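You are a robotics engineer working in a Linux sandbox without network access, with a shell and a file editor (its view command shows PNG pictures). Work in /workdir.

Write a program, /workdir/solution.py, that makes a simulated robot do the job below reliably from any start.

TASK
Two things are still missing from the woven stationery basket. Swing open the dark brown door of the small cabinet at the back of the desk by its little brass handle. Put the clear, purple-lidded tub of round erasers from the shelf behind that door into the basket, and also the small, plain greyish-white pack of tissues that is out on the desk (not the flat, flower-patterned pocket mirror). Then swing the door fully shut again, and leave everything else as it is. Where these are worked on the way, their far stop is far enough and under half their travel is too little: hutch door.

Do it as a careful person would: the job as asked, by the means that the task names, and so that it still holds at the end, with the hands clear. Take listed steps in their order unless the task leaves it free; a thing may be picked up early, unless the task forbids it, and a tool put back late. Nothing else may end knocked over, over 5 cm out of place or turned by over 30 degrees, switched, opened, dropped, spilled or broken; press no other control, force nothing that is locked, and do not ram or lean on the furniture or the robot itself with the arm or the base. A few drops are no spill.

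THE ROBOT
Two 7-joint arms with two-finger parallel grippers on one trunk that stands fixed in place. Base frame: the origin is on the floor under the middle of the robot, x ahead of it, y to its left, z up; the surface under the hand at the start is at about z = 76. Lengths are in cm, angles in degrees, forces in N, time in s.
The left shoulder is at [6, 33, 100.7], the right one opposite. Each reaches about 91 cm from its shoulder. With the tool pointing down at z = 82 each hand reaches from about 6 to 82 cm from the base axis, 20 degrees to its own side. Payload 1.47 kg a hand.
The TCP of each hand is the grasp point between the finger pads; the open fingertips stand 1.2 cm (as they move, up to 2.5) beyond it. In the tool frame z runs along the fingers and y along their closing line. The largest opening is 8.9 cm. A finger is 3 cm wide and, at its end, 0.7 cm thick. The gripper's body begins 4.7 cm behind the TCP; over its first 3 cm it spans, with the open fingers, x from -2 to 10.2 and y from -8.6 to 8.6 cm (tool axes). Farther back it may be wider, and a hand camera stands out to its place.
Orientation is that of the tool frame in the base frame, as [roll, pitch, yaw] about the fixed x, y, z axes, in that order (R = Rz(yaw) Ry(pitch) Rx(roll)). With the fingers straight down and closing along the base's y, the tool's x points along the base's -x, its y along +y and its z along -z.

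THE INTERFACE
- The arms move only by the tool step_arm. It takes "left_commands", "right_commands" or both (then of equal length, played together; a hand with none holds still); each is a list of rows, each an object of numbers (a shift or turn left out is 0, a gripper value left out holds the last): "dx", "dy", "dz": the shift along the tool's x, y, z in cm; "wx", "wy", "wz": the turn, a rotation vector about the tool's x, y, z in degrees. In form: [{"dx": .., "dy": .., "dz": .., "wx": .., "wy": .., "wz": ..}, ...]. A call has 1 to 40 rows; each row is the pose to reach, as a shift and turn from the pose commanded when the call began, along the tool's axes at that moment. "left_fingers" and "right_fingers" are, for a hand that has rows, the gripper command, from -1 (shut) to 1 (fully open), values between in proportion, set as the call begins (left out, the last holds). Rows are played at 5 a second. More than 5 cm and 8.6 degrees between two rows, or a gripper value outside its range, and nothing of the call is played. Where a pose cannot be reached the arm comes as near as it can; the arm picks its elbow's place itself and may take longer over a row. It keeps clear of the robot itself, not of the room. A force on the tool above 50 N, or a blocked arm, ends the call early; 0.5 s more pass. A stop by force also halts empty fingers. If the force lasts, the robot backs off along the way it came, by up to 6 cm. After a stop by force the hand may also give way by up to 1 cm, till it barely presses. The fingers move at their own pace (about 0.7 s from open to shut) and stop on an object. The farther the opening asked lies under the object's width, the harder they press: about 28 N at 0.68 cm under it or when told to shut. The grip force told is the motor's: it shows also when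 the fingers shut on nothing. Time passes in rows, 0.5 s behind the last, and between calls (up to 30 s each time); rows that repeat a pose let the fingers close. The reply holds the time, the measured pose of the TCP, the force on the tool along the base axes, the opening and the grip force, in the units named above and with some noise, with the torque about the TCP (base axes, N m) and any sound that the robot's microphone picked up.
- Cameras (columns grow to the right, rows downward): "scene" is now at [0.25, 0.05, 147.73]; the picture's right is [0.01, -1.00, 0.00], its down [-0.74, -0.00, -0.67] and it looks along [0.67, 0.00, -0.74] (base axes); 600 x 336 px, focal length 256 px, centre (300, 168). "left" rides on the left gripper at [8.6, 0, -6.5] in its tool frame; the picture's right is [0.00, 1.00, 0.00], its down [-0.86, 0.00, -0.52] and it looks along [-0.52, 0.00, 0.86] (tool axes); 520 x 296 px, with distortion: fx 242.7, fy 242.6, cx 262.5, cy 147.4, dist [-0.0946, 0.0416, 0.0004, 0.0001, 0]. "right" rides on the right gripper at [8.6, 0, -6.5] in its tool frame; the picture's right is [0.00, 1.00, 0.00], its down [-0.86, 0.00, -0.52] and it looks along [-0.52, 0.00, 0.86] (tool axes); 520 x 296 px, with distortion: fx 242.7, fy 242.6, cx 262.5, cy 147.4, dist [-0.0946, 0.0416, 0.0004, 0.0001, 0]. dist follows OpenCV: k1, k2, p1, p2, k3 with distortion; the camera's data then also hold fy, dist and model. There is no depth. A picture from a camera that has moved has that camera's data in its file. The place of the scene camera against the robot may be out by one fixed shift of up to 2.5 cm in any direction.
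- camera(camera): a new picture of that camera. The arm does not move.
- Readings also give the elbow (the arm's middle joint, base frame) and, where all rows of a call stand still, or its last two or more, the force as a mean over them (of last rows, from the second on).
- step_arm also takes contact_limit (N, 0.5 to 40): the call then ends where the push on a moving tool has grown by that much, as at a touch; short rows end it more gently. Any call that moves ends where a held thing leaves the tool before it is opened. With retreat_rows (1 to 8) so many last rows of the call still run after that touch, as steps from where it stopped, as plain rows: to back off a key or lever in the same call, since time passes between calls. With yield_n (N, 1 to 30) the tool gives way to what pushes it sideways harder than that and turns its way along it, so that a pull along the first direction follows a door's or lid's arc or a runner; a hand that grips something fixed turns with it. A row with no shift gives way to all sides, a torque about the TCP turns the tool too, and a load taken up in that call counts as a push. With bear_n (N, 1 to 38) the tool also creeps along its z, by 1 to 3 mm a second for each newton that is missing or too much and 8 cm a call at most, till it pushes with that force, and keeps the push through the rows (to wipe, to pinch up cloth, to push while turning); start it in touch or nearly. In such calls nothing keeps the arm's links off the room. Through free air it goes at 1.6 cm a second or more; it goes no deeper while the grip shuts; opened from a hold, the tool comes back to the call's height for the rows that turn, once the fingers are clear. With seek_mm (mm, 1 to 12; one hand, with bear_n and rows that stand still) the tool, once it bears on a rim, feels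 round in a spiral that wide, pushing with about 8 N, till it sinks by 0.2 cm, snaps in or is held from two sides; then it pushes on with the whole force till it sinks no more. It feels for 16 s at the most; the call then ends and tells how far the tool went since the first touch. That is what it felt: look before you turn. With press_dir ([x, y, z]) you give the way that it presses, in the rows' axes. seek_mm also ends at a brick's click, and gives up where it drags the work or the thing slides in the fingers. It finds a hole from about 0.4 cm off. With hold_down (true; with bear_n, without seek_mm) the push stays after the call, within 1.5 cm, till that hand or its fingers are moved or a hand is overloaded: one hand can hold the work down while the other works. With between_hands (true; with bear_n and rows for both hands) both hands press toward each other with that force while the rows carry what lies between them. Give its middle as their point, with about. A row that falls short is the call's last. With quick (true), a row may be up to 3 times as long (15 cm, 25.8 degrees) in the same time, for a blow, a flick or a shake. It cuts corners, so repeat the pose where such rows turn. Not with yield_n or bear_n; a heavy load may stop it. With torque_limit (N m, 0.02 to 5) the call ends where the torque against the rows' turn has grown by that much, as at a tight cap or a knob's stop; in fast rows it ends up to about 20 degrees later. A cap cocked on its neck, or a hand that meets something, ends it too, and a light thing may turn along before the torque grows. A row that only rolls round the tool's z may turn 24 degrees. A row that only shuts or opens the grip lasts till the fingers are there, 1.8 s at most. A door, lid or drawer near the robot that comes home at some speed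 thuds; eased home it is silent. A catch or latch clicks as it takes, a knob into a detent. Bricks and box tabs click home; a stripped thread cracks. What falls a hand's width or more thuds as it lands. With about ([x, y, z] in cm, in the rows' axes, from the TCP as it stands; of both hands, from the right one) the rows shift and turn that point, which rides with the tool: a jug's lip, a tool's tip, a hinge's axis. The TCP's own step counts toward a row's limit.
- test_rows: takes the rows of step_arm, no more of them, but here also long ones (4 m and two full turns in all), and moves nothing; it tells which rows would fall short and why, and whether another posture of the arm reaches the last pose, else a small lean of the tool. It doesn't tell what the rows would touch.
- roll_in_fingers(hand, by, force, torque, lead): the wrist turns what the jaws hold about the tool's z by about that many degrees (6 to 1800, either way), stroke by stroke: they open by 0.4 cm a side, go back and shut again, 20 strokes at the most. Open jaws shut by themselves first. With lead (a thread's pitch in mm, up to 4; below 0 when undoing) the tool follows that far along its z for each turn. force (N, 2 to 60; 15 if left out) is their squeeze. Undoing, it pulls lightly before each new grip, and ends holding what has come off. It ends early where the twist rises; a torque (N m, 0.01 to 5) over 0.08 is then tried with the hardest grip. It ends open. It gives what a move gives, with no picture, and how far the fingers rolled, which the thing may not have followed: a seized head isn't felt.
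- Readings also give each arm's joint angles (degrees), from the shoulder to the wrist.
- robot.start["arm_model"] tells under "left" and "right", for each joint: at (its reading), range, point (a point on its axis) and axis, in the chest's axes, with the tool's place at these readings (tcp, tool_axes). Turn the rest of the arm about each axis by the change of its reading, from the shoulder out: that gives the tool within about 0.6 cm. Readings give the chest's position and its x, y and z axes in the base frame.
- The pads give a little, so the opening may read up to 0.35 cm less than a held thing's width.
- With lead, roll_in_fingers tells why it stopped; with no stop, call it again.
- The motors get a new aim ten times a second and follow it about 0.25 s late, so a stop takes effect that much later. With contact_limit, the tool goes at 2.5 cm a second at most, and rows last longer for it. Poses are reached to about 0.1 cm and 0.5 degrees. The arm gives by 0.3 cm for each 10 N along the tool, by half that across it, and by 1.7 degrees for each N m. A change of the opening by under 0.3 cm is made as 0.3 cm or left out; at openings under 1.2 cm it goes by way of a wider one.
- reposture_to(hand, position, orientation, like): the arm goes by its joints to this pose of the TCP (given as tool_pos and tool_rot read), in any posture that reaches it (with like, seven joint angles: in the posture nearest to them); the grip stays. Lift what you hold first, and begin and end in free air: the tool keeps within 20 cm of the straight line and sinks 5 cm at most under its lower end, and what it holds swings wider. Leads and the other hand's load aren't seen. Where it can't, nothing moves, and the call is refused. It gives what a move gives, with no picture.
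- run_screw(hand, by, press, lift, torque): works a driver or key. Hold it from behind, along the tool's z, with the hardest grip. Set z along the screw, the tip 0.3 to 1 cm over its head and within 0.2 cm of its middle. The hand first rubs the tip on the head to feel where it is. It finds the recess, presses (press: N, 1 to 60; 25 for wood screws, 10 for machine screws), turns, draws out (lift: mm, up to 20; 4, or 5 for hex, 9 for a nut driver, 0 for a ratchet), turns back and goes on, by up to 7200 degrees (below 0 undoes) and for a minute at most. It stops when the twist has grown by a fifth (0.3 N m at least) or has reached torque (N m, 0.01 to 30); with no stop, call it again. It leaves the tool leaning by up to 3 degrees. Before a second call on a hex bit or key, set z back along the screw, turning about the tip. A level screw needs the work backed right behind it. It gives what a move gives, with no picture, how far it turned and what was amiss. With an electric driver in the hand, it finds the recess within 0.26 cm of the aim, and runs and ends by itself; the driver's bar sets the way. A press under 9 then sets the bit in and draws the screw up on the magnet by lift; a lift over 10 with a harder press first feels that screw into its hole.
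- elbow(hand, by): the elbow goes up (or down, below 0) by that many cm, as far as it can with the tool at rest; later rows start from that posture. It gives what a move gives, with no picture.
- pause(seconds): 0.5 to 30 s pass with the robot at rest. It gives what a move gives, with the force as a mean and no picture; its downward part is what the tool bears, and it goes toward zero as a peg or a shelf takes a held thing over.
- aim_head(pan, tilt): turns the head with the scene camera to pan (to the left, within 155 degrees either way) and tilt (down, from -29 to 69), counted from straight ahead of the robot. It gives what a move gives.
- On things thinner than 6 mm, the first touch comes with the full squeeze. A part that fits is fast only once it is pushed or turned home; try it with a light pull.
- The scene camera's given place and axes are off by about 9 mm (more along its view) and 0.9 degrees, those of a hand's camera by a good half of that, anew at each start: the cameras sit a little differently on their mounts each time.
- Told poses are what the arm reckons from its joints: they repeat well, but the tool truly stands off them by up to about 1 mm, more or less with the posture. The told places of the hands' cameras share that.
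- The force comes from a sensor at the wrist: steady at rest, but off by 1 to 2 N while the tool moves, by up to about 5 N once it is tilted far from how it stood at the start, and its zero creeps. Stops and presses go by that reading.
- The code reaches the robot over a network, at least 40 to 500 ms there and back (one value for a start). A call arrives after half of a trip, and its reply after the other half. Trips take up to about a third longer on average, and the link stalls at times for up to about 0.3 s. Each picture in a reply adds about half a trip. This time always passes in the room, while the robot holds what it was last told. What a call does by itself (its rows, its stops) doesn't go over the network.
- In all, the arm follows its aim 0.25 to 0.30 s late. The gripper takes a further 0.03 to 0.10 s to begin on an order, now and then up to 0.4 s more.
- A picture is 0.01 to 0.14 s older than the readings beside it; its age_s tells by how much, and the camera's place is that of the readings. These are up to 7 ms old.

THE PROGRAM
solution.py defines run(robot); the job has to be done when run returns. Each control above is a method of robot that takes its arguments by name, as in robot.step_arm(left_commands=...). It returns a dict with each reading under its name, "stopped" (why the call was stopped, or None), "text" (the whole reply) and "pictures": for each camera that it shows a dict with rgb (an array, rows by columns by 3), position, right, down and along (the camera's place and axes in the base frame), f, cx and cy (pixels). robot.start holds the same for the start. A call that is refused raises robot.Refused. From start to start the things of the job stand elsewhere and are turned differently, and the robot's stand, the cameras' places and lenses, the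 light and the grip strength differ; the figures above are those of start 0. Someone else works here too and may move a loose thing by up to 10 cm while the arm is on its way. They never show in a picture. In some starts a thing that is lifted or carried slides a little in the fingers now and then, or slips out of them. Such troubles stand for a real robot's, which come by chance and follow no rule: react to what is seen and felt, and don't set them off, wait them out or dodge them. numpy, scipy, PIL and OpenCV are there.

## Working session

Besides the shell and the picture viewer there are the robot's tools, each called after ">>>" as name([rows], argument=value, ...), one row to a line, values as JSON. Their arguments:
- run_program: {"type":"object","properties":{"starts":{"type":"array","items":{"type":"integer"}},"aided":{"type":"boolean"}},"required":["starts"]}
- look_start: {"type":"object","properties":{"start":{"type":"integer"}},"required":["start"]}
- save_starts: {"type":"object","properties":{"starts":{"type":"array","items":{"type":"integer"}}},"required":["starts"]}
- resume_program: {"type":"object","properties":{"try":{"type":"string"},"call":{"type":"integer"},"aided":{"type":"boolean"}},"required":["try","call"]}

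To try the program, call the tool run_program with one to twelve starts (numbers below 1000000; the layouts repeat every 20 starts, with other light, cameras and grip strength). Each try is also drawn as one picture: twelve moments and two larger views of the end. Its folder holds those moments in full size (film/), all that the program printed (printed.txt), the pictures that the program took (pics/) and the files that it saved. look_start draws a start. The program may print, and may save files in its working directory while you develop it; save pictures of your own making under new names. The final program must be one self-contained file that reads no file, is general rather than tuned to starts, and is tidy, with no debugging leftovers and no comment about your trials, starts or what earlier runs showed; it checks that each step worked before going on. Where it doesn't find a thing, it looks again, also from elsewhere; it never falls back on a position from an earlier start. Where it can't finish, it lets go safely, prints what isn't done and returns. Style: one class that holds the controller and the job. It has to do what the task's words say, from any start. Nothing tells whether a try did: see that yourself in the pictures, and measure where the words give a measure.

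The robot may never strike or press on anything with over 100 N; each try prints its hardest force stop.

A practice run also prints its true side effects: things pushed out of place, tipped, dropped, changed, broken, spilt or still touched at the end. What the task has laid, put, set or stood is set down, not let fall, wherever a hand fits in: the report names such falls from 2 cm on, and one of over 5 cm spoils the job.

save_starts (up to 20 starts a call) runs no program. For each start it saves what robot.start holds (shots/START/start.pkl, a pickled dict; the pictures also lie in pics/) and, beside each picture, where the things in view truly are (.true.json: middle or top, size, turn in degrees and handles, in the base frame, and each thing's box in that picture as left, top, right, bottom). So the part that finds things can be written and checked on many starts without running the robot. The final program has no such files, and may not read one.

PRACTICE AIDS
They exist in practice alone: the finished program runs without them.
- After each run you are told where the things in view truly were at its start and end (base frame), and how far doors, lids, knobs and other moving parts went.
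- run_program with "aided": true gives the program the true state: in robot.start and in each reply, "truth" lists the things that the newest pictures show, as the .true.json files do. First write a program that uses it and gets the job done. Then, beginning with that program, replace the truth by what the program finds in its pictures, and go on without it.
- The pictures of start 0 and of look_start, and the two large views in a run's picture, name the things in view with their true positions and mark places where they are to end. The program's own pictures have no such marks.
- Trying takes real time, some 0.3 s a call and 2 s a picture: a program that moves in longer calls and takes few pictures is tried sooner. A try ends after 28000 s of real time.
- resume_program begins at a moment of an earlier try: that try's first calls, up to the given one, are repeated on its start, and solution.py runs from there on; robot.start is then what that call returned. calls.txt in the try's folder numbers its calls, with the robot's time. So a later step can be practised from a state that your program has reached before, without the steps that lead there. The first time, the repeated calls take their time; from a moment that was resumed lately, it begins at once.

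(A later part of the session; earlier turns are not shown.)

```bash
cd /workdir; ls; ls runs | tail -20; wc -l dev/s/*.py; cat dev/build.sh; cat dev/sum.sh
```

```text
__pycache__
dev
pics
runs
shots
solution.py
start0
summ.py
017_start0
017_start9
018_start1
018_start14
018_start16
018_start18
018_start19
018_start2
018_start3
018_start4
018_start5
018_start8
019_start21
019_start22
019_start26
019_start27
019_start28
019_start34
019_start36
019_start38
  365 dev/s/a_head.py
   98 dev/s/b_things.py
  706 dev/s/c_job.py
 1169 total
#!/bin/bash
# build.sh [dev-suffix-file]
cd /workdir; cat dev/s/a_head.py dev/s/b_things.py dev/s/c_job.py > dev/sol.py
if [ -n "$1" ]; then cat dev/sol.py "$@" > solution.py; else cp dev/sol.py solution.py; fi
python3 -m py_compile solution.py
#!/bin/bash
# sum.sh run-index [pattern]
for d in /workdir/runs/$1_start*; do echo "== $(basename $d)"; grep -E "${2:-^HUTCH|^ANGLE|!! (move|pick|put|fetch|set_|swing|sight|survey|carry)|done|Traceback|Error|STOP}" $d/printed.txt | grep -v 'as much as was asked' | cut -c1-${3:-170} | sed 's/^ *//' | uniq | awk '/^ANGLE/{printf "%s ",$2; a=1; next}{if(a)print ""; a=0; print}' | head -${4:-14}; done
```

```bash
cd /workdir; cat dev/s/a_head.py dev/s/b_things.py
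```

```text
"""Opens the hutch, puts the eraser tub and the tissue pack into the basket and shuts the hutch.

Lengths are in cm, angles in degrees and forces in N, in the robot's base frame. The pose of a
thing is (x, y, z, yaw); the pose of a tool is a position and a rotation matrix.
"""
import itertools
from collections import namedtuple

import cv2
import numpy as np
from scipy import ndimage
from scipy.optimize import least_squares, minimize
from scipy.spatial.transform import Rotation

DESK = 76.0
UP = np.array([0.0, 0.0, 1.0])
SIDE = {'left': 1, 'right': -1}
ARM_RADIUS = 4.6
CAMERA_PLACE = np.array([8.6, 0.0, -6.5])
CAMERA_AXIS = np.array([-0.516, 0.0, 0.856])


# ---------------------------------------------------------------- geometry

def wrap(angle):
    return (angle + 180) % 360 - 180


def spin(yaw):
    return Rotation.from_euler('z', yaw, degrees=True).as_matrix()


def heading(yaw):
    return spin(yaw)[:, 0]


def direction(vector):
    return np.degrees(np.arctan2(vector[1], vector[0]))


def apart(a, b):
    """Distance in plan view."""
    return np.linalg.norm(np.asarray(a)[..., :2] - np.asarray(b)[..., :2], axis=-1)


def tool(yaw, pitch, roll=0):
    """Tool axes with the fingers along yaw, pitched down; without roll the camera is on top."""
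    return Rotation.from_euler('ZYZ', [yaw + 180, -90 - pitch, roll], degrees=True).as_matrix()


def grid(*values):
    """All combinations of the given values or arrays of values, one to a row."""
    return np.stack(np.meshgrid(*values, indexing='ij'), -1).reshape(-1, len(values)).astype(float)


def span(middle, reach, step):
    return middle + step * np.arange(-round(reach / step), round(reach / step) + 1)


def ring(radius, z, count=32):
    angle = np.linspace(0, 2 * np.pi, count, endpoint=False)
    return np.c_[radius * np.cos(angle), radius * np.sin(angle), np.full(count, z)]


def rounded_box(size, radius):
    """Points on a box that hangs under the origin."""
    signs = grid([-1, 1], [-1, 1], [-1, 1])
    ball = grid([0, 1], [0, 1], [0, 1])[1:]
    ball *= radius / np.linalg.norm(ball, axis=1, keepdims=True)
    corners = signs[:, None] * (np.array(size) / 2 - radius + ball)
    return corners.reshape(-1, 3) - UP * size[2] / 2


def placed(points, pose):
    """Points of a thing in the base frame, for one pose or for an array of poses."""
    pose = np.asarray(pose, float)
    return pose[..., None, :3] + np.atleast_2d(points) @ np.swapaxes(spin(pose[..., 3]), -1, -2)


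def local(points, pose):
    return (np.asarray(points)[..., :3] - pose[:3]) @ spin(pose[3])


def box_distance(points, low, high):
    outside = np.maximum(np.subtract(low, points), np.subtract(points, high))
    return np.linalg.norm(np.maximum(outside, 0), axis=-1) + np.minimum(outside.max(-1), 0)


def turn_between(first, second):
    """The turn from one set of axes to another, as a rotation vector in the first."""
    return Rotation.from_matrix(first.T @ second).as_rotvec(degrees=True)


def interpolate(way, step, turn):
    """Tool poses after the first of way, at most step cm and turn degrees apart."""
    poses = []
    for (start, axes), (end, end_axes) in zip(way, way[1:]):
        rotation = turn_between(axes, end_axes)
        count = int(max(np.linalg.norm(end - start) / step, np.linalg.norm(rotation) / turn)) + 1
        poses += [(start + (end - start) * share, axes @ cv2.Rodrigues(np.radians(rotation) * share)[0])
                  for share in np.arange(1, count + 1) / count]
    return poses


def rows(start, poses):
    """Tool poses as the rows of a call that begins at the pose start."""
    position, axes = start
    return [dict(zip(('dx', 'dy', 'dz', 'wx', 'wy', 'wz'),
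                     np.r_[(end - position) @ axes, turn_between(axes, end_axes)].tolist()))
            for end, end_axes in poses]


# ---------------------------------------------------------------- arms

Chain = namedtuple('Chain', 'side zero limits points axes tcp tool')


def chain_of(start, hand):
    model, chest = start['arm_model'][hand], np.array(start['chest position'])
    axes = np.array(model['axis'], float)
    return Chain(SIDE[hand], np.array(model['at']), np.array(model['range']), model['point'] + chest,
                 axes / np.linalg.norm(axes, axis=1, keepdims=True), model['tcp'] + chest,
                 Rotation.from_matrix(np.transpose(model['tool_axes'])).as_matrix())


def forward(chain, joints):
    """The tool's position and axes, and for each joint a point on its axis and that axis."""
    turn, shift, points, axes = np.eye(3), np.zeros(3), [], []
    for point, axis, angle in zip(chain.points, chain.axes, np.radians(joints - chain.zero)):
        points.append(turn @ point + shift)
        axes.append(turn @ axis)
        step = cv2.Rodrigues(axis * angle)[0]
        shift, turn = shift + turn @ (point - step @ point), turn @ step
    return turn @ chain.tcp + shift, turn @ chain.tool, np.array(points), np.array(axes)


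def misfit(chain, joints, position, axes):
    """What the tool lacks to a pose, and how that changes with the joints (per degree)."""
    tcp, tool_axes, points, lines = forward(chain, joints)
    error = np.r_[position - tcp, 20 * cv2.Rodrigues(axes @ tool_axes.T)[0][:, 0]]
    return error, np.radians(np.vstack([np.cross(lines, tcp - points).T, 20 * lines.T]))


def slack(chain, joints):
    """At least 1 where the joints keep well off their limits, a straight elbow and a straight wrist."""
    joints = np.atleast_2d(joints)
    limits = np.minimum(joints - chain.limits[:, 0], chain.limits[:, 1] - joints).min()
    return min(limits / 9, (joints[:, 3].min() - 26) / 8, joints[:, 5].min() / 15)


def posture(chain, position, axes):
    """The joints that reach a pose with the elbow up and the wrist bent forward, or None."""
    bearing = direction(position - 25 * axes[:, 2] - chain.points[0])
    joints = np.array([-chain.side * bearing, 0, 0, 110, 0, 60, 0])
    for _ in range(60):
        error, rate = misfit(chain, joints, position, axes)
        if np.linalg.norm(error) < 0.02:
            return joints if slack(chain, joints) > 0.5 else None
        rate[:, 2] = 0
        step = rate.T @ np.linalg.solve(rate @ rate.T + 1e-4 * np.eye(6), error)
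        joints = joints + step * min(1, 25 / abs(step).max())
        joints = wrap(joints + (joints[5] < 0) * np.array([0, 0, 0, 0, 180, -2 * joints[5], 180]))
    return None


def rehearse(chain, joints, way):
    """The joints along a way as the robot will pick them (by their least motion), or None."""
    path = []
    for position, axes in interpolate([forward(chain, joints)[:2], *way], 2, 4):
        for _ in range(3):
            error, rate = misfit(chain, joints, position, axes)
            joints = joints + rate.T @ np.linalg.solve(rate @ rate.T + 1e-4 * np.eye(6), error)
        if np.linalg.norm(error) > 0.3:
            return None
        path.append(joints)


def gripper_points(opening):
    """Points on the edges of the fingers, the gripper's body and its camera, in the tool's axes."""
    half = opening / 2
    profile = np.array([(1.5, half + 0.7, 2.2), (1.5, half + 1.45, 1.3), (1.5, half + 1.6, -2.3), (1.5, 7.5, -5.2),
                        (1.5, 7.5, -7), (3.75, 5.3, -9), (3.75, 5.3, -17)])
    edge = np.linspace(profile[:-1], profile[1:], 5).reshape(-1, 1, 3)
    return np.vstack([(edge * grid([-1, 1], [-1, 1], [1])).reshape(-1, 3),
                      grid([5, 10.2], [-2.2, 2.2], [-5, -8]), grid([-5.8], [-2, 2], [-7.5, -11.5])])


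def arm_points(chain, joints):
    """The middles of balls of ARM_RADIUS that cover the wrist and the forearm."""
    tcp, axes, points, lines = forward(chain, joints)
    back = lines[4] * np.sign(lines[4] @ (points[3] - points[4]))
    crank = chain.side * lines[5]
    wrist = points[4] + np.array([0 * back, 6 * crank, 5 * crank + 10 * back, 20 * back])
    return np.vstack([wrist, tcp - 24.7 * axes[:, 2]])


# ---------------------------------------------------------------- pictures

# The image holds the logarithms of red, green and blue, so that differences between its pixels
# depend neither on the exposure nor on the colour cast.
View = namedtuple('View', 'image position axes lens')


def project(view, points):
    """Pixels of points, as column + 1j * row."""
    pixel = (points - view.position) @ view.axes @ view.lens.T
    return (pixel[..., 0] + 1j * pixel[..., 1]) / np.maximum(pixel[..., 2], 1.0)


def rays(view, pixels):
    """Lines of sight through pixels, in the camera's axes."""
    pixels = np.asarray(pixels)
    return np.stack([pixels.real, pixels.imag, np.ones(pixels.shape)], -1) @ np.linalg.inv(view.lens).T


def at_height(view, sights, z):
    """Where lines of sight meet the level z."""
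    sights = sights @ view.axes.T
    return view.position + sights * (z - view.position[2]) / np.minimum(sights[..., 2:], -1e-3)


def blurred(image, width):
    return cv2.GaussianBlur(image, (0, 0), width)


def sample(image, pixels):
    return ndimage.map_coordinates(image, [pixels.imag, pixels.real], order=1, mode='nearest')


def colours(view, points):
    pixels = project(view, points)
    return np.stack([sample(view.image[..., channel], pixels) for channel in range(3)], -1)


def tints(view, points):
    """Red and blue against green."""
    colour = colours(view, points)
    return colour[..., [0, 2]] - colour[..., [1]]


def undistorted(picture):
    lens = np.array([[picture['f'], 0, picture['cx']],
                     [0, picture.get('fy', picture['f']), picture['cy']], [0, 0, 1]], float)
    rgb = np.asarray(picture['rgb'], np.float32)
    if 'dist' in picture:
        rgb = cv2.undistort(rgb, lens, np.array(picture['dist'], float))
    axes = np.column_stack([picture['right'], picture['down'], picture['along']])
    return View(np.log(rgb + 10), np.array(picture['position'], float), axes, lens)


def remounted(view, offset):
    """The view with its camera shifted and turned by offset, in the camera's own axes."""
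    turn = Rotation.from_rotvec(offset[3:], degrees=True).as_matrix()
    return view._replace(position=view.position + view.axes @ offset[:3], axes=view.axes @ turn)


def features(view):
    """Lines of sight to the details of a picture, and their descriptions."""
    grey = 255 * np.exp(0.6 * (view.image.mean(2) - np.log(266)))
    grey = cv2.resize(grey.astype(np.uint8), None, fx=2, fy=2, interpolation=cv2.INTER_CUBIC)
    points, codes = cv2.SIFT_create(2000, contrastThreshold=0.02).detectAndCompute(grey, None)
    if len(points) < 2:
        raise RuntimeError('a picture shows no detail')
    pixels = np.array([complex(*point.pt) for point in points]) / 2 - (0.375 + 0.375j)
    return rays(view, pixels), np.sqrt(codes / codes.sum(1, keepdims=True))


def matched(first, second):
    """The places of the features that two sets have in common, in each of them."""
    if min(len(first[0]), len(second[0])) < 2:
        return first[0][:0], second[0][:0]
    good = [best for best, runner_up in cv2.BFMatcher().knnMatch(first[1], second[1], k=2)
            if best.distance < 0.8 * runner_up.distance]
    return first[0][[match.queryIdx for match in good]], second[0][[match.trainIdx for match in good]]


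def mount_offset(views):
    """How a hand's camera sits on its mount, and how many matched features agree with that."""
    found = [features(view) for view in views]
    pairs = [(i, j, *matched(found[i], found[j])) for i, j in itertools.combinations(range(len(views)), 2)]

    def epipolar_errors(offset):
        moved = [remounted(view, offset) for view in views]
        errors = []
        for i, j, first, second in pairs:
            base = moved[j].position - moved[i].position
            line_i = np.cross(base, second @ moved[j].axes.T) @ moved[i].axes
            line_j = np.cross(base, first @ moved[i].axes.T) @ moved[j].axes
            scale = np.sqrt((line_i[:, :2] ** 2 + line_j[:, :2] ** 2).sum(1))
            errors.append(views[i].lens[0, 0] * (line_i * first).sum(1) / scale)
        return np.concatenate(errors)

    offset = np.zeros(6)
    for noise in (3, 1, 0.4):
        offset = least_squares(lambda x, noise=noise: np.r_[epipolar_errors(x), noise * x], offset,
                               loss='cauchy', f_scale=noise).x
    return offset, int((abs(epipolar_errors(offset)) < 1).sum())


# A solid shape is a convex cloud of points that stands out, in its mix of the three colours, against
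# what is round it. Any other is a line of points with the side that stands out on its right.
Shape = namedtuple('Shape', 'points solid mix')


def outlines(view, shape, poses, count=64):
    """Pixels along the shape's outline at each pose, and the normals there towards the darker side."""
    rims = pixels = project(view, placed(shape.points, poses))
    if shape.solid:
        clouds = np.stack([pixels.real, pixels.imag], -1).astype(np.float32)
        shares = np.arange(count) / count
        rims = np.empty((len(poses), count), complex)
        for rim, cloud, points in zip(rims, clouds, pixels):
            corners = cv2.convexHull(cloud, returnPoints=False)[:, 0]
            loop = points[np.append(corners, corners[0])]
            run = np.append(0, np.cumsum(abs(np.diff(loop))))
            rim[:] = np.interp(shares * run[-1], run, loop)
    along = np.gradient(rims, axis=1)
    return rims, -1j * along / np.maximum(abs(along), 1e-9)


def mixed(views, shape):
    return [view._replace(image=view.image @ np.float32(shape.mix)) for view in views]


def contrast(views, shape, poses, gap, gain=1.0):
    """How clearly the shape's outline shows at each pose (1 at best), sampled gap cm to either side."""
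    total = np.zeros(len(poses))
    for view in views:
        rims, normals = outlines(view, shape, poses)
        distance = np.linalg.norm(poses[:, :3] - view.position, axis=1, keepdims=True)
        normals *= np.maximum(1.0, gap * view.lens[0, 0] / distance)
        step = sample(view.image, rims - normals) - sample(view.image, rims + normals)
        total += np.tanh(gain * step).mean(1)
    return total / len(views)


def refine(views, shape, pose, free, gap):
    """Moves the coordinates listed in free till the outline fits best; returns the contrast and the pose."""
    pose, free = np.array(pose, float), list(free)
    unit = np.array([1, 1, 1, 50 / np.abs(shape.points[:, :2]).max()])[free]
    bounds = np.c_[pose[free] - 6 * gap * unit, pose[free] + 6 * gap * unit]

    def cost(values, width, gain):
        pose[free] = values
        return -contrast(views, shape, pose[None], width, gain)[0]

    for width, gain in ((gap, 1), (gap / 2, 1), (gap / 4, 0.6), (gap / 10, 0.4)):
        simplex = pose[free] + np.vstack([0 * unit, np.diag(unit) * max(width, 0.15)])
        pose[free] = minimize(cost, simplex[0], (width, gain), 'Nelder-Mead', bounds=bounds,
                              options={'initial_simplex': simplex, 'xatol': width / 5, 'fatol': 1.0}).x
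    return contrast(views, shape, pose[None], gap / 2)[0], pose


def search(views, shape, poses, free, gap, keep=4):
    """The best fits, as (contrast, pose) with the best first, from the most promising distinct poses."""
    views = mixed(views, shape)
    scores = contrast(views, shape, poses, gap)
    fits = []
    while len(fits) < keep and len(poses):
        best = poses[scores.argmax()]
        fits.append(refine(views, shape, best, free, gap))
        other = (np.linalg.norm(poses[:, :3] - best[:3], axis=1) > 3 * gap) | (abs(poses[:, 3] - best[3]) > 35)
        poses, scores = poses[other], scores[other]
    return sorted(fits, key=lambda fit: -fit[0])


def changes(before, after):
    """Places just above the desk where two pictures from the same camera pose differ, largest first."""
    difference = blurred(after.image - before.image, 1)
    difference -= cv2.blur(difference, (61, 61))
    mask = ndimage.binary_opening(abs(difference).max(2) > 0.22, np.ones((3, 3)))
    mask = ndimage.binary_closing(mask, iterations=2)
    _, _, stats, middles = cv2.connectedComponentsWithStats(mask.astype(np.uint8))
    order = [k for k in 1 + np.argsort(-stats[1:, cv2.CC_STAT_AREA]) if stats[k, cv2.CC_STAT_AREA] >= 30]
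    return at_height(after, rays(after, middles[order] @ (1, 1j)), DESK + 3)


def free_room(view, places):
    """How far each of the places on the desk is from the nearest thing in the picture."""
    grey = blurred(view.image.mean(2), 1)
    edges = cv2.morphologyEx(grey, cv2.MORPH_GRADIENT, np.ones((3, 3), np.uint8)) > 0.22
    things = at_height(view, rays(view, np.argwhere(edges) @ (1j, 1)), DESK)
    return np.array([apart(things, place).min(initial=99) for place in places])


# ---------------------------------------------------------------- the things of the job

# The hutch's origin is on the door's hinge, level with the handle; x points into it, y to the left.
DOOR_WIDTH = 27.5
HANDLE = np.array([-2.8, -21.3, 0.0])
SHELF = -13.7
HUTCH_BOXES = [((0, 0, -31), (26, 1.4, 11.3)), ((0, -51, -31), (26, -DOOR_WIDTH, 11.3)),
               ((-0.5, -51, 9.7), (26, 2, 11.3)), ((1.5, -DOOR_WIDTH, -31), (26, 0, SHELF))]
DOOR_BOX = ((0, -DOOR_WIDTH, -15), (1.5, 0, 9.6))
FRAME = Shape(np.vstack([grid([0], [-DOOR_WIDTH], np.linspace(-14, 9, 24)),
                         grid([0], np.linspace(0.5 - DOOR_WIDTH, -0.5, 24), [9.85]),
                         grid([0], [0], np.linspace(9, -14, 24))]), False, (0, 0, 0.8))
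BAR = Shape(np.vstack([ring(0.25, -3.1, 12), ring(0.25, 3.1, 12)])[:, [0, 2, 1]], True, (0, 1, 0))

# The basket's origin is on the desk under its middle; x points to the notebooks that lean in it.
BASKET = Shape(np.vstack([ring(19.3, 8.5), ring(17, 0)]), True, (0, 3, -2))
FLOOR_RADIUS, RIM_RADIUS, RIM_HEIGHT = 15.7, 19.7, 9.8
RELIEF_REACH, RELIEF_CELL = 17, 0.2

# A stance is a way to rest, with the origin on top. The fingers take the thing hang above its foot and
# close along y, from wide to tight.
Stance = namedtuple('Stance', 'shape height hang wide tight yaws')
Thing = namedtuple('Thing', 'name purple stances')
LID = Shape(np.vstack([ring(2.5, 0), ring(2.5, -0.9)]), True, (0, -1, 2.5))
TUB_ON_SIDE = np.vstack([ring(2.5, 3.8), ring(2.5, 2.9), ring(1.7, -3.5)])[:, ::-1] - 2.4 * UP
HALF_TURN = np.arange(0, 180, 30)
TUB = Thing('eraser tub', (0.06, 1.0), [
    Stance(LID, 7.6, 6.2, 5.0, 4.4, [0]),
    Stance(Shape(TUB_ON_SIDE, True, (2, 0, 1.5)), 4.8, 2.7, 4.8, 3.6, np.arange(0, 360, 30))])
PACK = Thing('tissue pack', (-0.08, 0.06), [
    Stance(Shape(rounded_box((2.2, 5.2, 7.5), 0.5), True, (0, 0, 2.5)), 7.5, 6.0, 5.2, 4.25, HALF_TURN),
    Stance(Shape(rounded_box((7.5, 5.2, 2.2), 0.5), True, (0, 0, 2.5)), 2.2, 2.6, 5.2, 4.25, HALF_TURN),
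    Stance(Shape(rounded_box((7.5, 2.2, 5.2), 0.5), True, (0, 0, 2.5)), 5.2, 3.8, 2.2, 1.5, HALF_TURN)])


def purpleness(view, pose):
    top = tints(view, placed(ring(0.7, 0, 8), pose))
    desk = tints(view, pose[:3] * (1, 1, 0) + ring(7, DESK))
    return np.median(top.mean(1)) - np.median(desk.mean(1))


def looks_like(thing, view, pose):
    return thing.purple[0] < purpleness(view, pose) < thing.purple[1]


def relief_of(views, basket):
    """Heights over a grid in the basket's frame: at each cell, the level at which the views agree best."""
    side = span(0, RELIEF_REACH, RELIEF_CELL)
    floor = placed(grid(side, side, [0]), basket).reshape(len(side), -1, 3)
    levels = np.r_[np.arange(0.3, 3.5, 0.1), np.arange(3.5, RIM_HEIGHT, 0.4)]
    agreement = []
    for level in levels:
        details = []
        for view in views:
            pixels = project(view, floor + level * UP).astype(np.complex64)
            image = cv2.remap(view.image, pixels.real.copy(), pixels.imag.copy(), cv2.INTER_LINEAR)
            detail = blurred(image, 0.7) - blurred(image, 3)
            details.append(detail / np.sqrt(blurred((detail ** 2).sum(2), 2.2) + 0.002)[..., None])
        pairs = [blurred((details[0] * other).sum(2), 2.5) for other in details[1:]]
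        agreement.append(np.sort(pairs, 0)[1:].mean(0))
    heights = levels[np.argmax(agreement - 0.02 * levels[:, None, None], 0)]
    return ndimage.median_filter(np.where(np.max(agreement, 0) > 0.2, heights, RIM_HEIGHT), 7)


def heights_at(relief, places):
    cells = np.moveaxis(places[..., :2] + RELIEF_REACH, -1, 0) / RELIEF_CELL
    return ndimage.map_coordinates(relief, cells, order=1, cval=RIM_HEIGHT)


def resting_places(relief, stance):
    """Places in the basket's frame to set a thing down on, the lowest and most even first."""
    extent = np.maximum(np.abs(stance.shape.points).max(0), 1.8)
    foot = np.vstack([ring(share, 0, 16) for share in (0.3, 0.6, 0.9)]) * extent
    places = grid(span(-6, 8, RELIEF_CELL), span(0, 14, RELIEF_CELL), [0])
    under = np.minimum(heights_at(relief, places[:, None] + foot), 5)
    places[:, 2] = np.percentile(under, 80, axis=1)
    return places[np.argsort(under.std(1) + 0.25 * under.mean(1))]
```

```bash
cd /workdir; sed -n 1,380p dev/s/c_job.py
```

```text
# ---------------------------------------------------------------- the job

HOVER = DESK + 24
CARRY = RIM_HEIGHT + 3
SHELF_OPENING = 5.7
CALIBRATION_VIEWS = ((0, 59, 0, 34), (10, 60, -65, 38), (-12, 48, 15, 42), (-18, 60, 70, 40), (12, 72, 115, 38))


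class BasketJob:
    def __init__(self, robot):
        self.robot = robot
        self.failures = (RuntimeError, robot.Refused)
        self.state = dict(robot.start)
        self.chains = {hand: chain_of(robot.start, hand) for hand in SIDE}
        self.mounts = {}
        self.head_shift = np.zeros(3)
        self.loads = dict.fromkeys(SIDE)
        self.exits = {hand: [] for hand in SIDE}
        self.hutch = self.handle = self.door_hand = self.basket = None
        self.door_angle = 0.0
        self.relief = self.marks = self.overview = self.last_held = None
        self.standing, self.stowed = [], []

    # ------------------------------------------------------------ readings and pictures

    def call(self, control, **arguments):
        reply = getattr(self.robot, control)(**arguments)
        self.state.update(reply)
        return reply

    def pose(self, hand):
        axes = Rotation.from_euler('xyz', self.state[hand + '_tool_rot'], degrees=True).as_matrix()
        return np.array(self.state[hand + '_tool_pos'], float), axes

    def joints(self, hand):
        return np.array(self.state[hand + '_joint angles'], float)

    def force(self, hand):
        return np.array(self.state[hand + '_force'], float)

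    def shoulder(self, hand):
        return self.chains[hand].points[0]

    def look(self, hand):
        picture = self.call('camera', camera=hand)['pictures'][hand]
        return remounted(undistorted(picture), self.mounts.get(hand, np.zeros(6)))

    def look_out(self, pan=0, tilt=45):
        """A picture from the head, with both arms out of the way."""
        for hand in SIDE:
            self.park(hand)
        if np.abs(np.subtract(self.state['head pan, tilt'], (pan, tilt))).max() > 0.6:
            self.call('aim_head', pan=pan, tilt=tilt)
        view = undistorted(self.call('camera', camera='scene')['pictures']['scene'])
        return view._replace(position=view.position + self.head_shift)

    # ------------------------------------------------------------ moving

    def play(self, hand, start, poses, opening=None, touch=None):
        """One call of rows; tells why it was stopped, or None."""
        arguments = {hand + '_commands': rows(start, poses)}
        if opening is not None:
            arguments[hand + '_fingers'] = min(opening / 4.45 - 1, 1.0)
        if touch is not None:
            arguments['contact_limit'] = touch
        return self.call('step_arm', **arguments)['stopped']

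    def set_fingers(self, hand, opening):
        self.play(hand, self.pose(hand), [self.pose(hand)], opening)

    def move(self, hand, way, step=4.5, opening=None, touch=None):
        """Takes the tool through the poses of way; with touch, tells whether it met something first."""
        shortfalls = 0
        for _ in range(20):
            start = self.pose(hand)
            poses = interpolate([start, *way], step, 8)
            stopped = self.play(hand, start, poses[:40], opening, touch)
            self.check_load(hand)
            if stopped and touch and 'as much as was asked' in stopped:
                return True
            if stopped and 'left the tool' not in stopped:
                raise RuntimeError(f'the {hand} arm was stopped: {stopped}')
            position, axes = self.pose(hand)
            off = [np.linalg.norm(end - position) + np.linalg.norm(turn_between(axes, end_axes)) / 5
                   for end, end_axes in poses[:40]]
            reached = int(np.argmin(off)) if stopped else len(off) - 1
            short = off[reached] > 1
            shortfalls += short
            way = poses[reached + (not short):]
            if not way:
                return False
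            if shortfalls > 2:
                break
        raise RuntimeError(f'the {hand} arm fell short of its goal')

    def travel(self, hand, position, axes, opening=None):
        """Goes through free air by the joints, so that the wrist never has to flip over."""
        chain = self.chains[hand]
        goal = posture(chain, position, axes)
        if goal is None:
            raise RuntimeError(f'a pose is out of reach of the {hand} arm')
        for hops in range(int(abs(goal - self.joints(hand)).max() / 110) + 1, 0, -1):
            start = self.joints(hand)
            stride = (goal - start) / hops
            path = np.linspace(start, start + stride, int(abs(stride).max() / 5) + 2)[1:]
            lowest = (-np.inf, -np.inf, min(self.pose(hand)[0][2], position[2]))
            way = [(np.maximum(tcp, lowest), turn) for tcp, turn, _, _ in (forward(chain, joints) for joints in path)]
            self.move(hand, way if hops > 1 else [*way[:-1], (position, axes)], opening=opening)
            if abs(self.joints(hand)[2]) > 20:
                self.call('elbow', hand=hand, by=20)

    def withdraw(self, hand):
        """Leaves a tight place by the way that was noted on entering it."""
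        while self.exits[hand]:
            self.move(hand, self.exits[hand][:1], step=2.5)
            self.exits[hand].pop(0)

    def park(self, hand):
        self.withdraw(hand)
        position = self.shoulder(hand) + (22, 13 * SIDE[hand], 15)
        if np.linalg.norm(self.pose(hand)[0] - position) > 0.5:
            self.travel(hand, position, tool(30 * SIDE[hand], 90, 90 * SIDE[hand]), opening=8.9)
            self.call('elbow', hand=hand, by=20)

    def gaps(self, points):
        """How far points are from the desk, the trunk, the hutch with its door, the basket and what stands about."""
        inside = local(points, self.hutch)
        gaps = [points[..., 2] - DESK, box_distance(points, (-15, -14, 0), (8, 14, 140))]
        gaps += [box_distance(inside, *box) for box in HUTCH_BOXES]
        gaps.append(box_distance(inside @ spin(-self.door_angle), *DOOR_BOX))
        inside = local(points, self.basket)
        radius, height = apart(inside, (0, 0)), inside[..., 2]
        wall = np.maximum(radius - RIM_RADIUS, FLOOR_RADIUS + 0.14 * height - radius)
        gaps.append(np.maximum(wall, height - RIM_HEIGHT))
        gaps.append(np.max([5.2 + 0.35 * height - inside[..., 0], height - 28, radius - 23], 0))
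        tops = [*self.standing, *(placed(top, self.basket)[0] for top in self.stowed)]
        gaps += [np.maximum(apart(points, top) - 3, points[..., 2] - top[2]) for top in tops]
        return np.min(gaps, 0)

    def gripper_clearance(self, poses, opening):
        points = gripper_points(opening)
        return self.gaps(np.array([position + points @ axes.T for position, axes in poses])).min()

    def arm_clearance(self, hand, path):
        return self.gaps(np.array([arm_points(self.chains[hand], joints) for joints in path])).min() - ARM_RADIUS

    # ------------------------------------------------------------ holding

    def holds(self, hand):
        return self.state[hand + '_gripper_force'] > 2.5

    def grip(self, hand, stance):
        self.set_fingers(hand, stance.tight)
        if self.holds(hand) and self.state[hand + '_gripper_force'] < 7:
            self.set_fingers(hand, stance.tight - 0.35)
        if not self.holds(hand):
            raise RuntimeError('the fingers shut on nothing')
        self.loads[hand] = stance
        self.check_load(hand)

    def check_load(self, hand):
        if self.loads[hand] is not None:
            if not self.holds(hand):
                self.loads[hand] = None
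                raise RuntimeError(f'the {hand} hand lost what it held')
            self.last_held = self.pose(hand)[0]

    def set_down(self, hand, position, axes):
        """Lowers the load till it rests, lets go and rises; tells whether it rested near the given tool position."""
        self.exits[hand] = [(np.append(position[:2], HOVER), axes)]
        rests = (not self.move(hand, [(position + 3.5 * UP, axes)], step=1.5, touch=6)
                 and self.move(hand, [(position - 3 * UP, axes)], step=0.18, touch=4))
        if rests:
            self.release(hand)
            self.move(hand, [(self.pose(hand)[0] + 6.5 * UP, axes)], step=1.2)
        self.withdraw(hand)
        return rests

    def release(self, hand):
        load, self.loads[hand] = self.loads[hand], None
        self.set_fingers(hand, load.wide + 1.1)

    def recover(self):
        """After a failed step: puts down whatever is held and gets both arms clear."""
        for hand in SIDE:
            if self.loads[hand] is not None:
                try:
                    self.withdraw(hand)
                    self.set_on_desk(hand)
                except self.failures:
                    self.lower_in_place(hand)
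            elif self.holds(hand):
                self.set_fingers(hand, self.state[hand + '_grip_width'] + 3)
            self.park(hand)

    def lower_in_place(self, hand):
        if self.loads[hand] is not None:
            position, axes = self.pose(hand)
            self.exits[hand].insert(0, (position, axes))
            self.move(hand, [(np.append(position[:2], DESK + 2), axes)], step=0.3, touch=4)
            self.release(hand)

    # ------------------------------------------------------------ getting to know the desk

    def survey(self):
        """Finds the hutch and the basket, and calibrates the cameras of the hands that will work."""
        for pan in (0, 25, -25):
            view = self.look_out(pan)
            self.hutch, self.basket = self.spot_hutch(view), self.spot_basket(view)
            if self.hutch is not None and self.basket is not None:
                break
        else:
            raise RuntimeError('the hutch and the basket are not both in sight')
        self.handle = HANDLE
        self.door_hand = 'left' if placed(HANDLE, self.hutch)[0, 1] > -8 else 'right'
        self.map_basket(self.calibrate('right'))
        if self.door_hand == 'left':
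            self.calibrate('left')
        self.measure_hutch()

    @staticmethod
    def spot_hutch(view):
        poses = grid(span(88, 20, 4), span(15, 55, 1), span(DESK + 31, 8, 1), [0])
        for score, hutch in search([view], FRAME, poses, (0, 1, 2), 0.8, 3):
            bars = np.append(placed(HANDLE, hutch), 0) + grid([0], span(0, 2, 0.3), span(0, 2, 0.3), [0])
            if score > 0.4 and search([view], BAR, bars, (1, 2), 0.3, 1)[0][0] > 0.35:
                return hutch
        return None

    @staticmethod
    def spot_basket(view):
        """The ring of wicker that has the most colourful inside."""
        fits = search([view], BASKET, grid(span(62, 24, 1.5), span(-10, 55, 1.5), [DESK], [0]), (0, 1), 1.5)
        inside = grid(span(0, 10, 1), span(0, 10, 1), [2])
        merits = [score * tints(view, placed(inside, pose)).std(0).mean() for score, pose in fits]
        return fits[np.argmax(merits)][1] if max(merits) > 0.015 else None

    def calibrate(self, hand):
        """Learns how the hand's camera sits from views of the basket; returns them, the one from above first."""
        side = SIDE[hand]
        target = placed((-5, 10 if hand == 'left' else -5, 2), self.basket)[0]
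        for _ in range(2):
            self.mounts.pop(hand, None)
            views = []
            for yaw, pitch, roll, distance in CALIBRATION_VIEWS:
                axes = tool(direction(target - self.shoulder(hand)) + side * yaw, pitch, side * roll)
                position = target - axes @ (CAMERA_PLACE + distance * CAMERA_AXIS)
                if posture(self.chains[hand], position, axes) is not None:
                    self.travel(hand, position, axes)
                    views.append(self.look(hand))
            self.park(hand)
            if len(views) >= 3:
                self.mounts[hand], agreeing = mount_offset(views)
                if agreeing > 200:
                    return [remounted(view, self.mounts[hand]) for view in views]
        raise RuntimeError(f'the {hand} camera could not be calibrated')

    def map_basket(self, views):
        """Notes the lie of the basket's contents, and marks on them to follow the basket by."""
        poses = self.basket + grid(span(0, 4, 1), span(0, 4, 1), [0], [0])
        self.basket = search(views, BASKET, poses, (0, 1), 1.2, 1)[0][1]
        self.relief = relief_of(views, self.basket)
        sights, codes = features(views[0])
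        points = local(at_height(views[0], sights, DESK + 2), self.basket)
        heights = heights_at(self.relief, points)
        points = local(at_height(views[0], sights, DESK + heights[:, None]), self.basket)
        self.marks = points[heights < 3.5], codes[heights < 3.5]

    def follow_basket(self, view):
        """Updates the basket's pose from the marks in it; tells whether they were seen."""
        marks, sights = matched(self.marks, features(view))
        if len(marks) < 12:
            return False
        marks, seen = np.float32(marks[:, :2]), np.float32(at_height(view, sights, DESK + marks[:, 2:])[:, :2])
        fit, good = cv2.estimateAffinePartial2D(marks, seen, ransacReprojThreshold=0.4)
        if fit is None or good.sum() < 12 or abs(np.hypot(*fit[:, 0]) - 1) > 0.05:
            return False
        good, yaw = good[:, 0] > 0, direction(fit[:, 0])
        self.basket = np.r_[(seen[good] - marks[good] @ spin(yaw)[:2, :2].T).mean(0), DESK, yaw]
        return True

    # ------------------------------------------------------------ the door

    def open_angle(self):
        return 97 if self.door_hand == 'left' else 85

    def handle_at(self, angle):
        """The pose of the handle with the door swung open by angle."""
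        door = self.hutch - (0, 0, 0, angle)
        return np.append(placed(self.handle, door), door[3])

    def handle_grip(self, angle):
        """The tool's pose on the handle. The bar pivots between the pads, so the tool turns less than the door."""
        first = direction(self.handle_at(0)[:3] - self.shoulder(self.door_hand)) - 10
        last = self.hutch[3] + 52 - self.open_angle()
        axes = tool(first + (last - first) * angle / self.open_angle(), 0, 90)
        return self.handle_at(angle)[:3] - 0.8 * axes[:, 2], axes

    def door_way(self):
        """Poses that lead to the handle: far off, near and raised for a look, just before it, and on it."""
        position, axes = self.handle_grip(self.door_angle)
        near = position - 13 * axes[:, 2]
        return [(near - 12 * heading(self.hutch[3]) + 2 * UP, axes), (near + 7 * UP, axes),
                (position - 5 * axes[:, 2], axes), (position, axes)]

    def measure_hutch(self):
        """Fits the hutch's frame and the handle to views from the hand; that also corrects the head's camera."""
        hand, rough, far = self.door_hand, self.hutch, self.door_way()[0]
        axes = spin(-35) @ far[1]
        aside = placed((0, -DOOR_WIDTH / 2, 5), rough)[0] - axes @ (CAMERA_PLACE + 42 * CAMERA_AXIS)
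        views = []
        for pose in ((aside, axes), far):
            self.travel(hand, *pose, opening=8.9)
            views.append(self.look(hand))
        poses = rough + grid(span(0, 5, 0.5), span(0, 5, 0.5), span(0, 4, 0.5), [0])
        square = search(views, FRAME, poses, (0, 1, 2), 0.4, 3)[0]
        askew = refine(mixed(views, FRAME), FRAME, square[1], (0, 1, 2, 3), 0.4)
        score, self.hutch = askew if askew[0] > square[0] + 0.15 else square
        if score < 0.3:
            raise RuntimeError('the hand does not see the frame of the hutch')
        self.head_shift += (self.hutch - rough)[:3]
        self.exits[hand] = [far]
        self.move(hand, self.door_way()[1:2], opening=4.4)
        poses = self.handle_at(0) + grid([0], span(0, 3, 0.3), span(0, 3, 0.2), [0])
        score, bar = search([self.look(hand)], BAR, poses, (1, 2), 0.25, 2)[0]
        if score < 0.2:
            raise RuntimeError('the hand does not see the handle')
        self.handle = local(bar, self.hutch)

    def sight_door(self):
        """Brings the hand before the handle and reads the door's angle off it."""
        hand = self.door_hand
        for _ in range(3):
            far, near = self.door_way()[:2]
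            if not self.exits[hand]:
                self.travel(hand, *far, opening=4.4)
            self.exits[hand] = [far]
            self.move(hand, [near], opening=4.4)
            angles = np.arange(-2, 102, 0.1)
            poses = np.array([self.handle_at(angle) for angle in angles])
            scores = contrast(mixed([self.look(hand)], BAR), BAR, poses, 0.15) - 0.004 * abs(angles - self.door_angle)
            expected = self.door_angle
            if scores.max() > 0.25:
                self.door_angle = angles[scores.argmax()]
            if abs(self.door_angle - expected) < 5:
                return
            self.withdraw(hand)
        raise RuntimeError('the handle does not stay where it is seen')

    def set_door(self, goal):
        """Swings the door to the angle goal and tells whether it is then seen to be there."""
        for attempt in range(4):
            try:
                if attempt or goal == 0:
                    self.sight_door()
                self.swing_door(goal)
                self.sight_door()
                if abs(self.door_angle - goal) < (8 if goal else 3):
                    return True
            except self.failures as trouble:
                print(f'Door: {trouble}.')
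                self.recover()
        return False

    def swing_door(self, goal):
        """Takes the handle, leads it to the angle goal and lets go again."""
        hand = self.door_hand
        far, near, close, grip = self.door_way()
        self.exits[hand] = [close, near, far]
        self.move(hand, [close], opening=4.4)
        self.move(hand, [grip], step=0.5, touch=6)
        rest = self.force(hand)
        self.set_fingers(hand, 0)
        try:
            self.follow_arc(hand, goal, rest)
        finally:
            self.set_fingers(hand, 4.4)
            position, axes = self.pose(hand)
```

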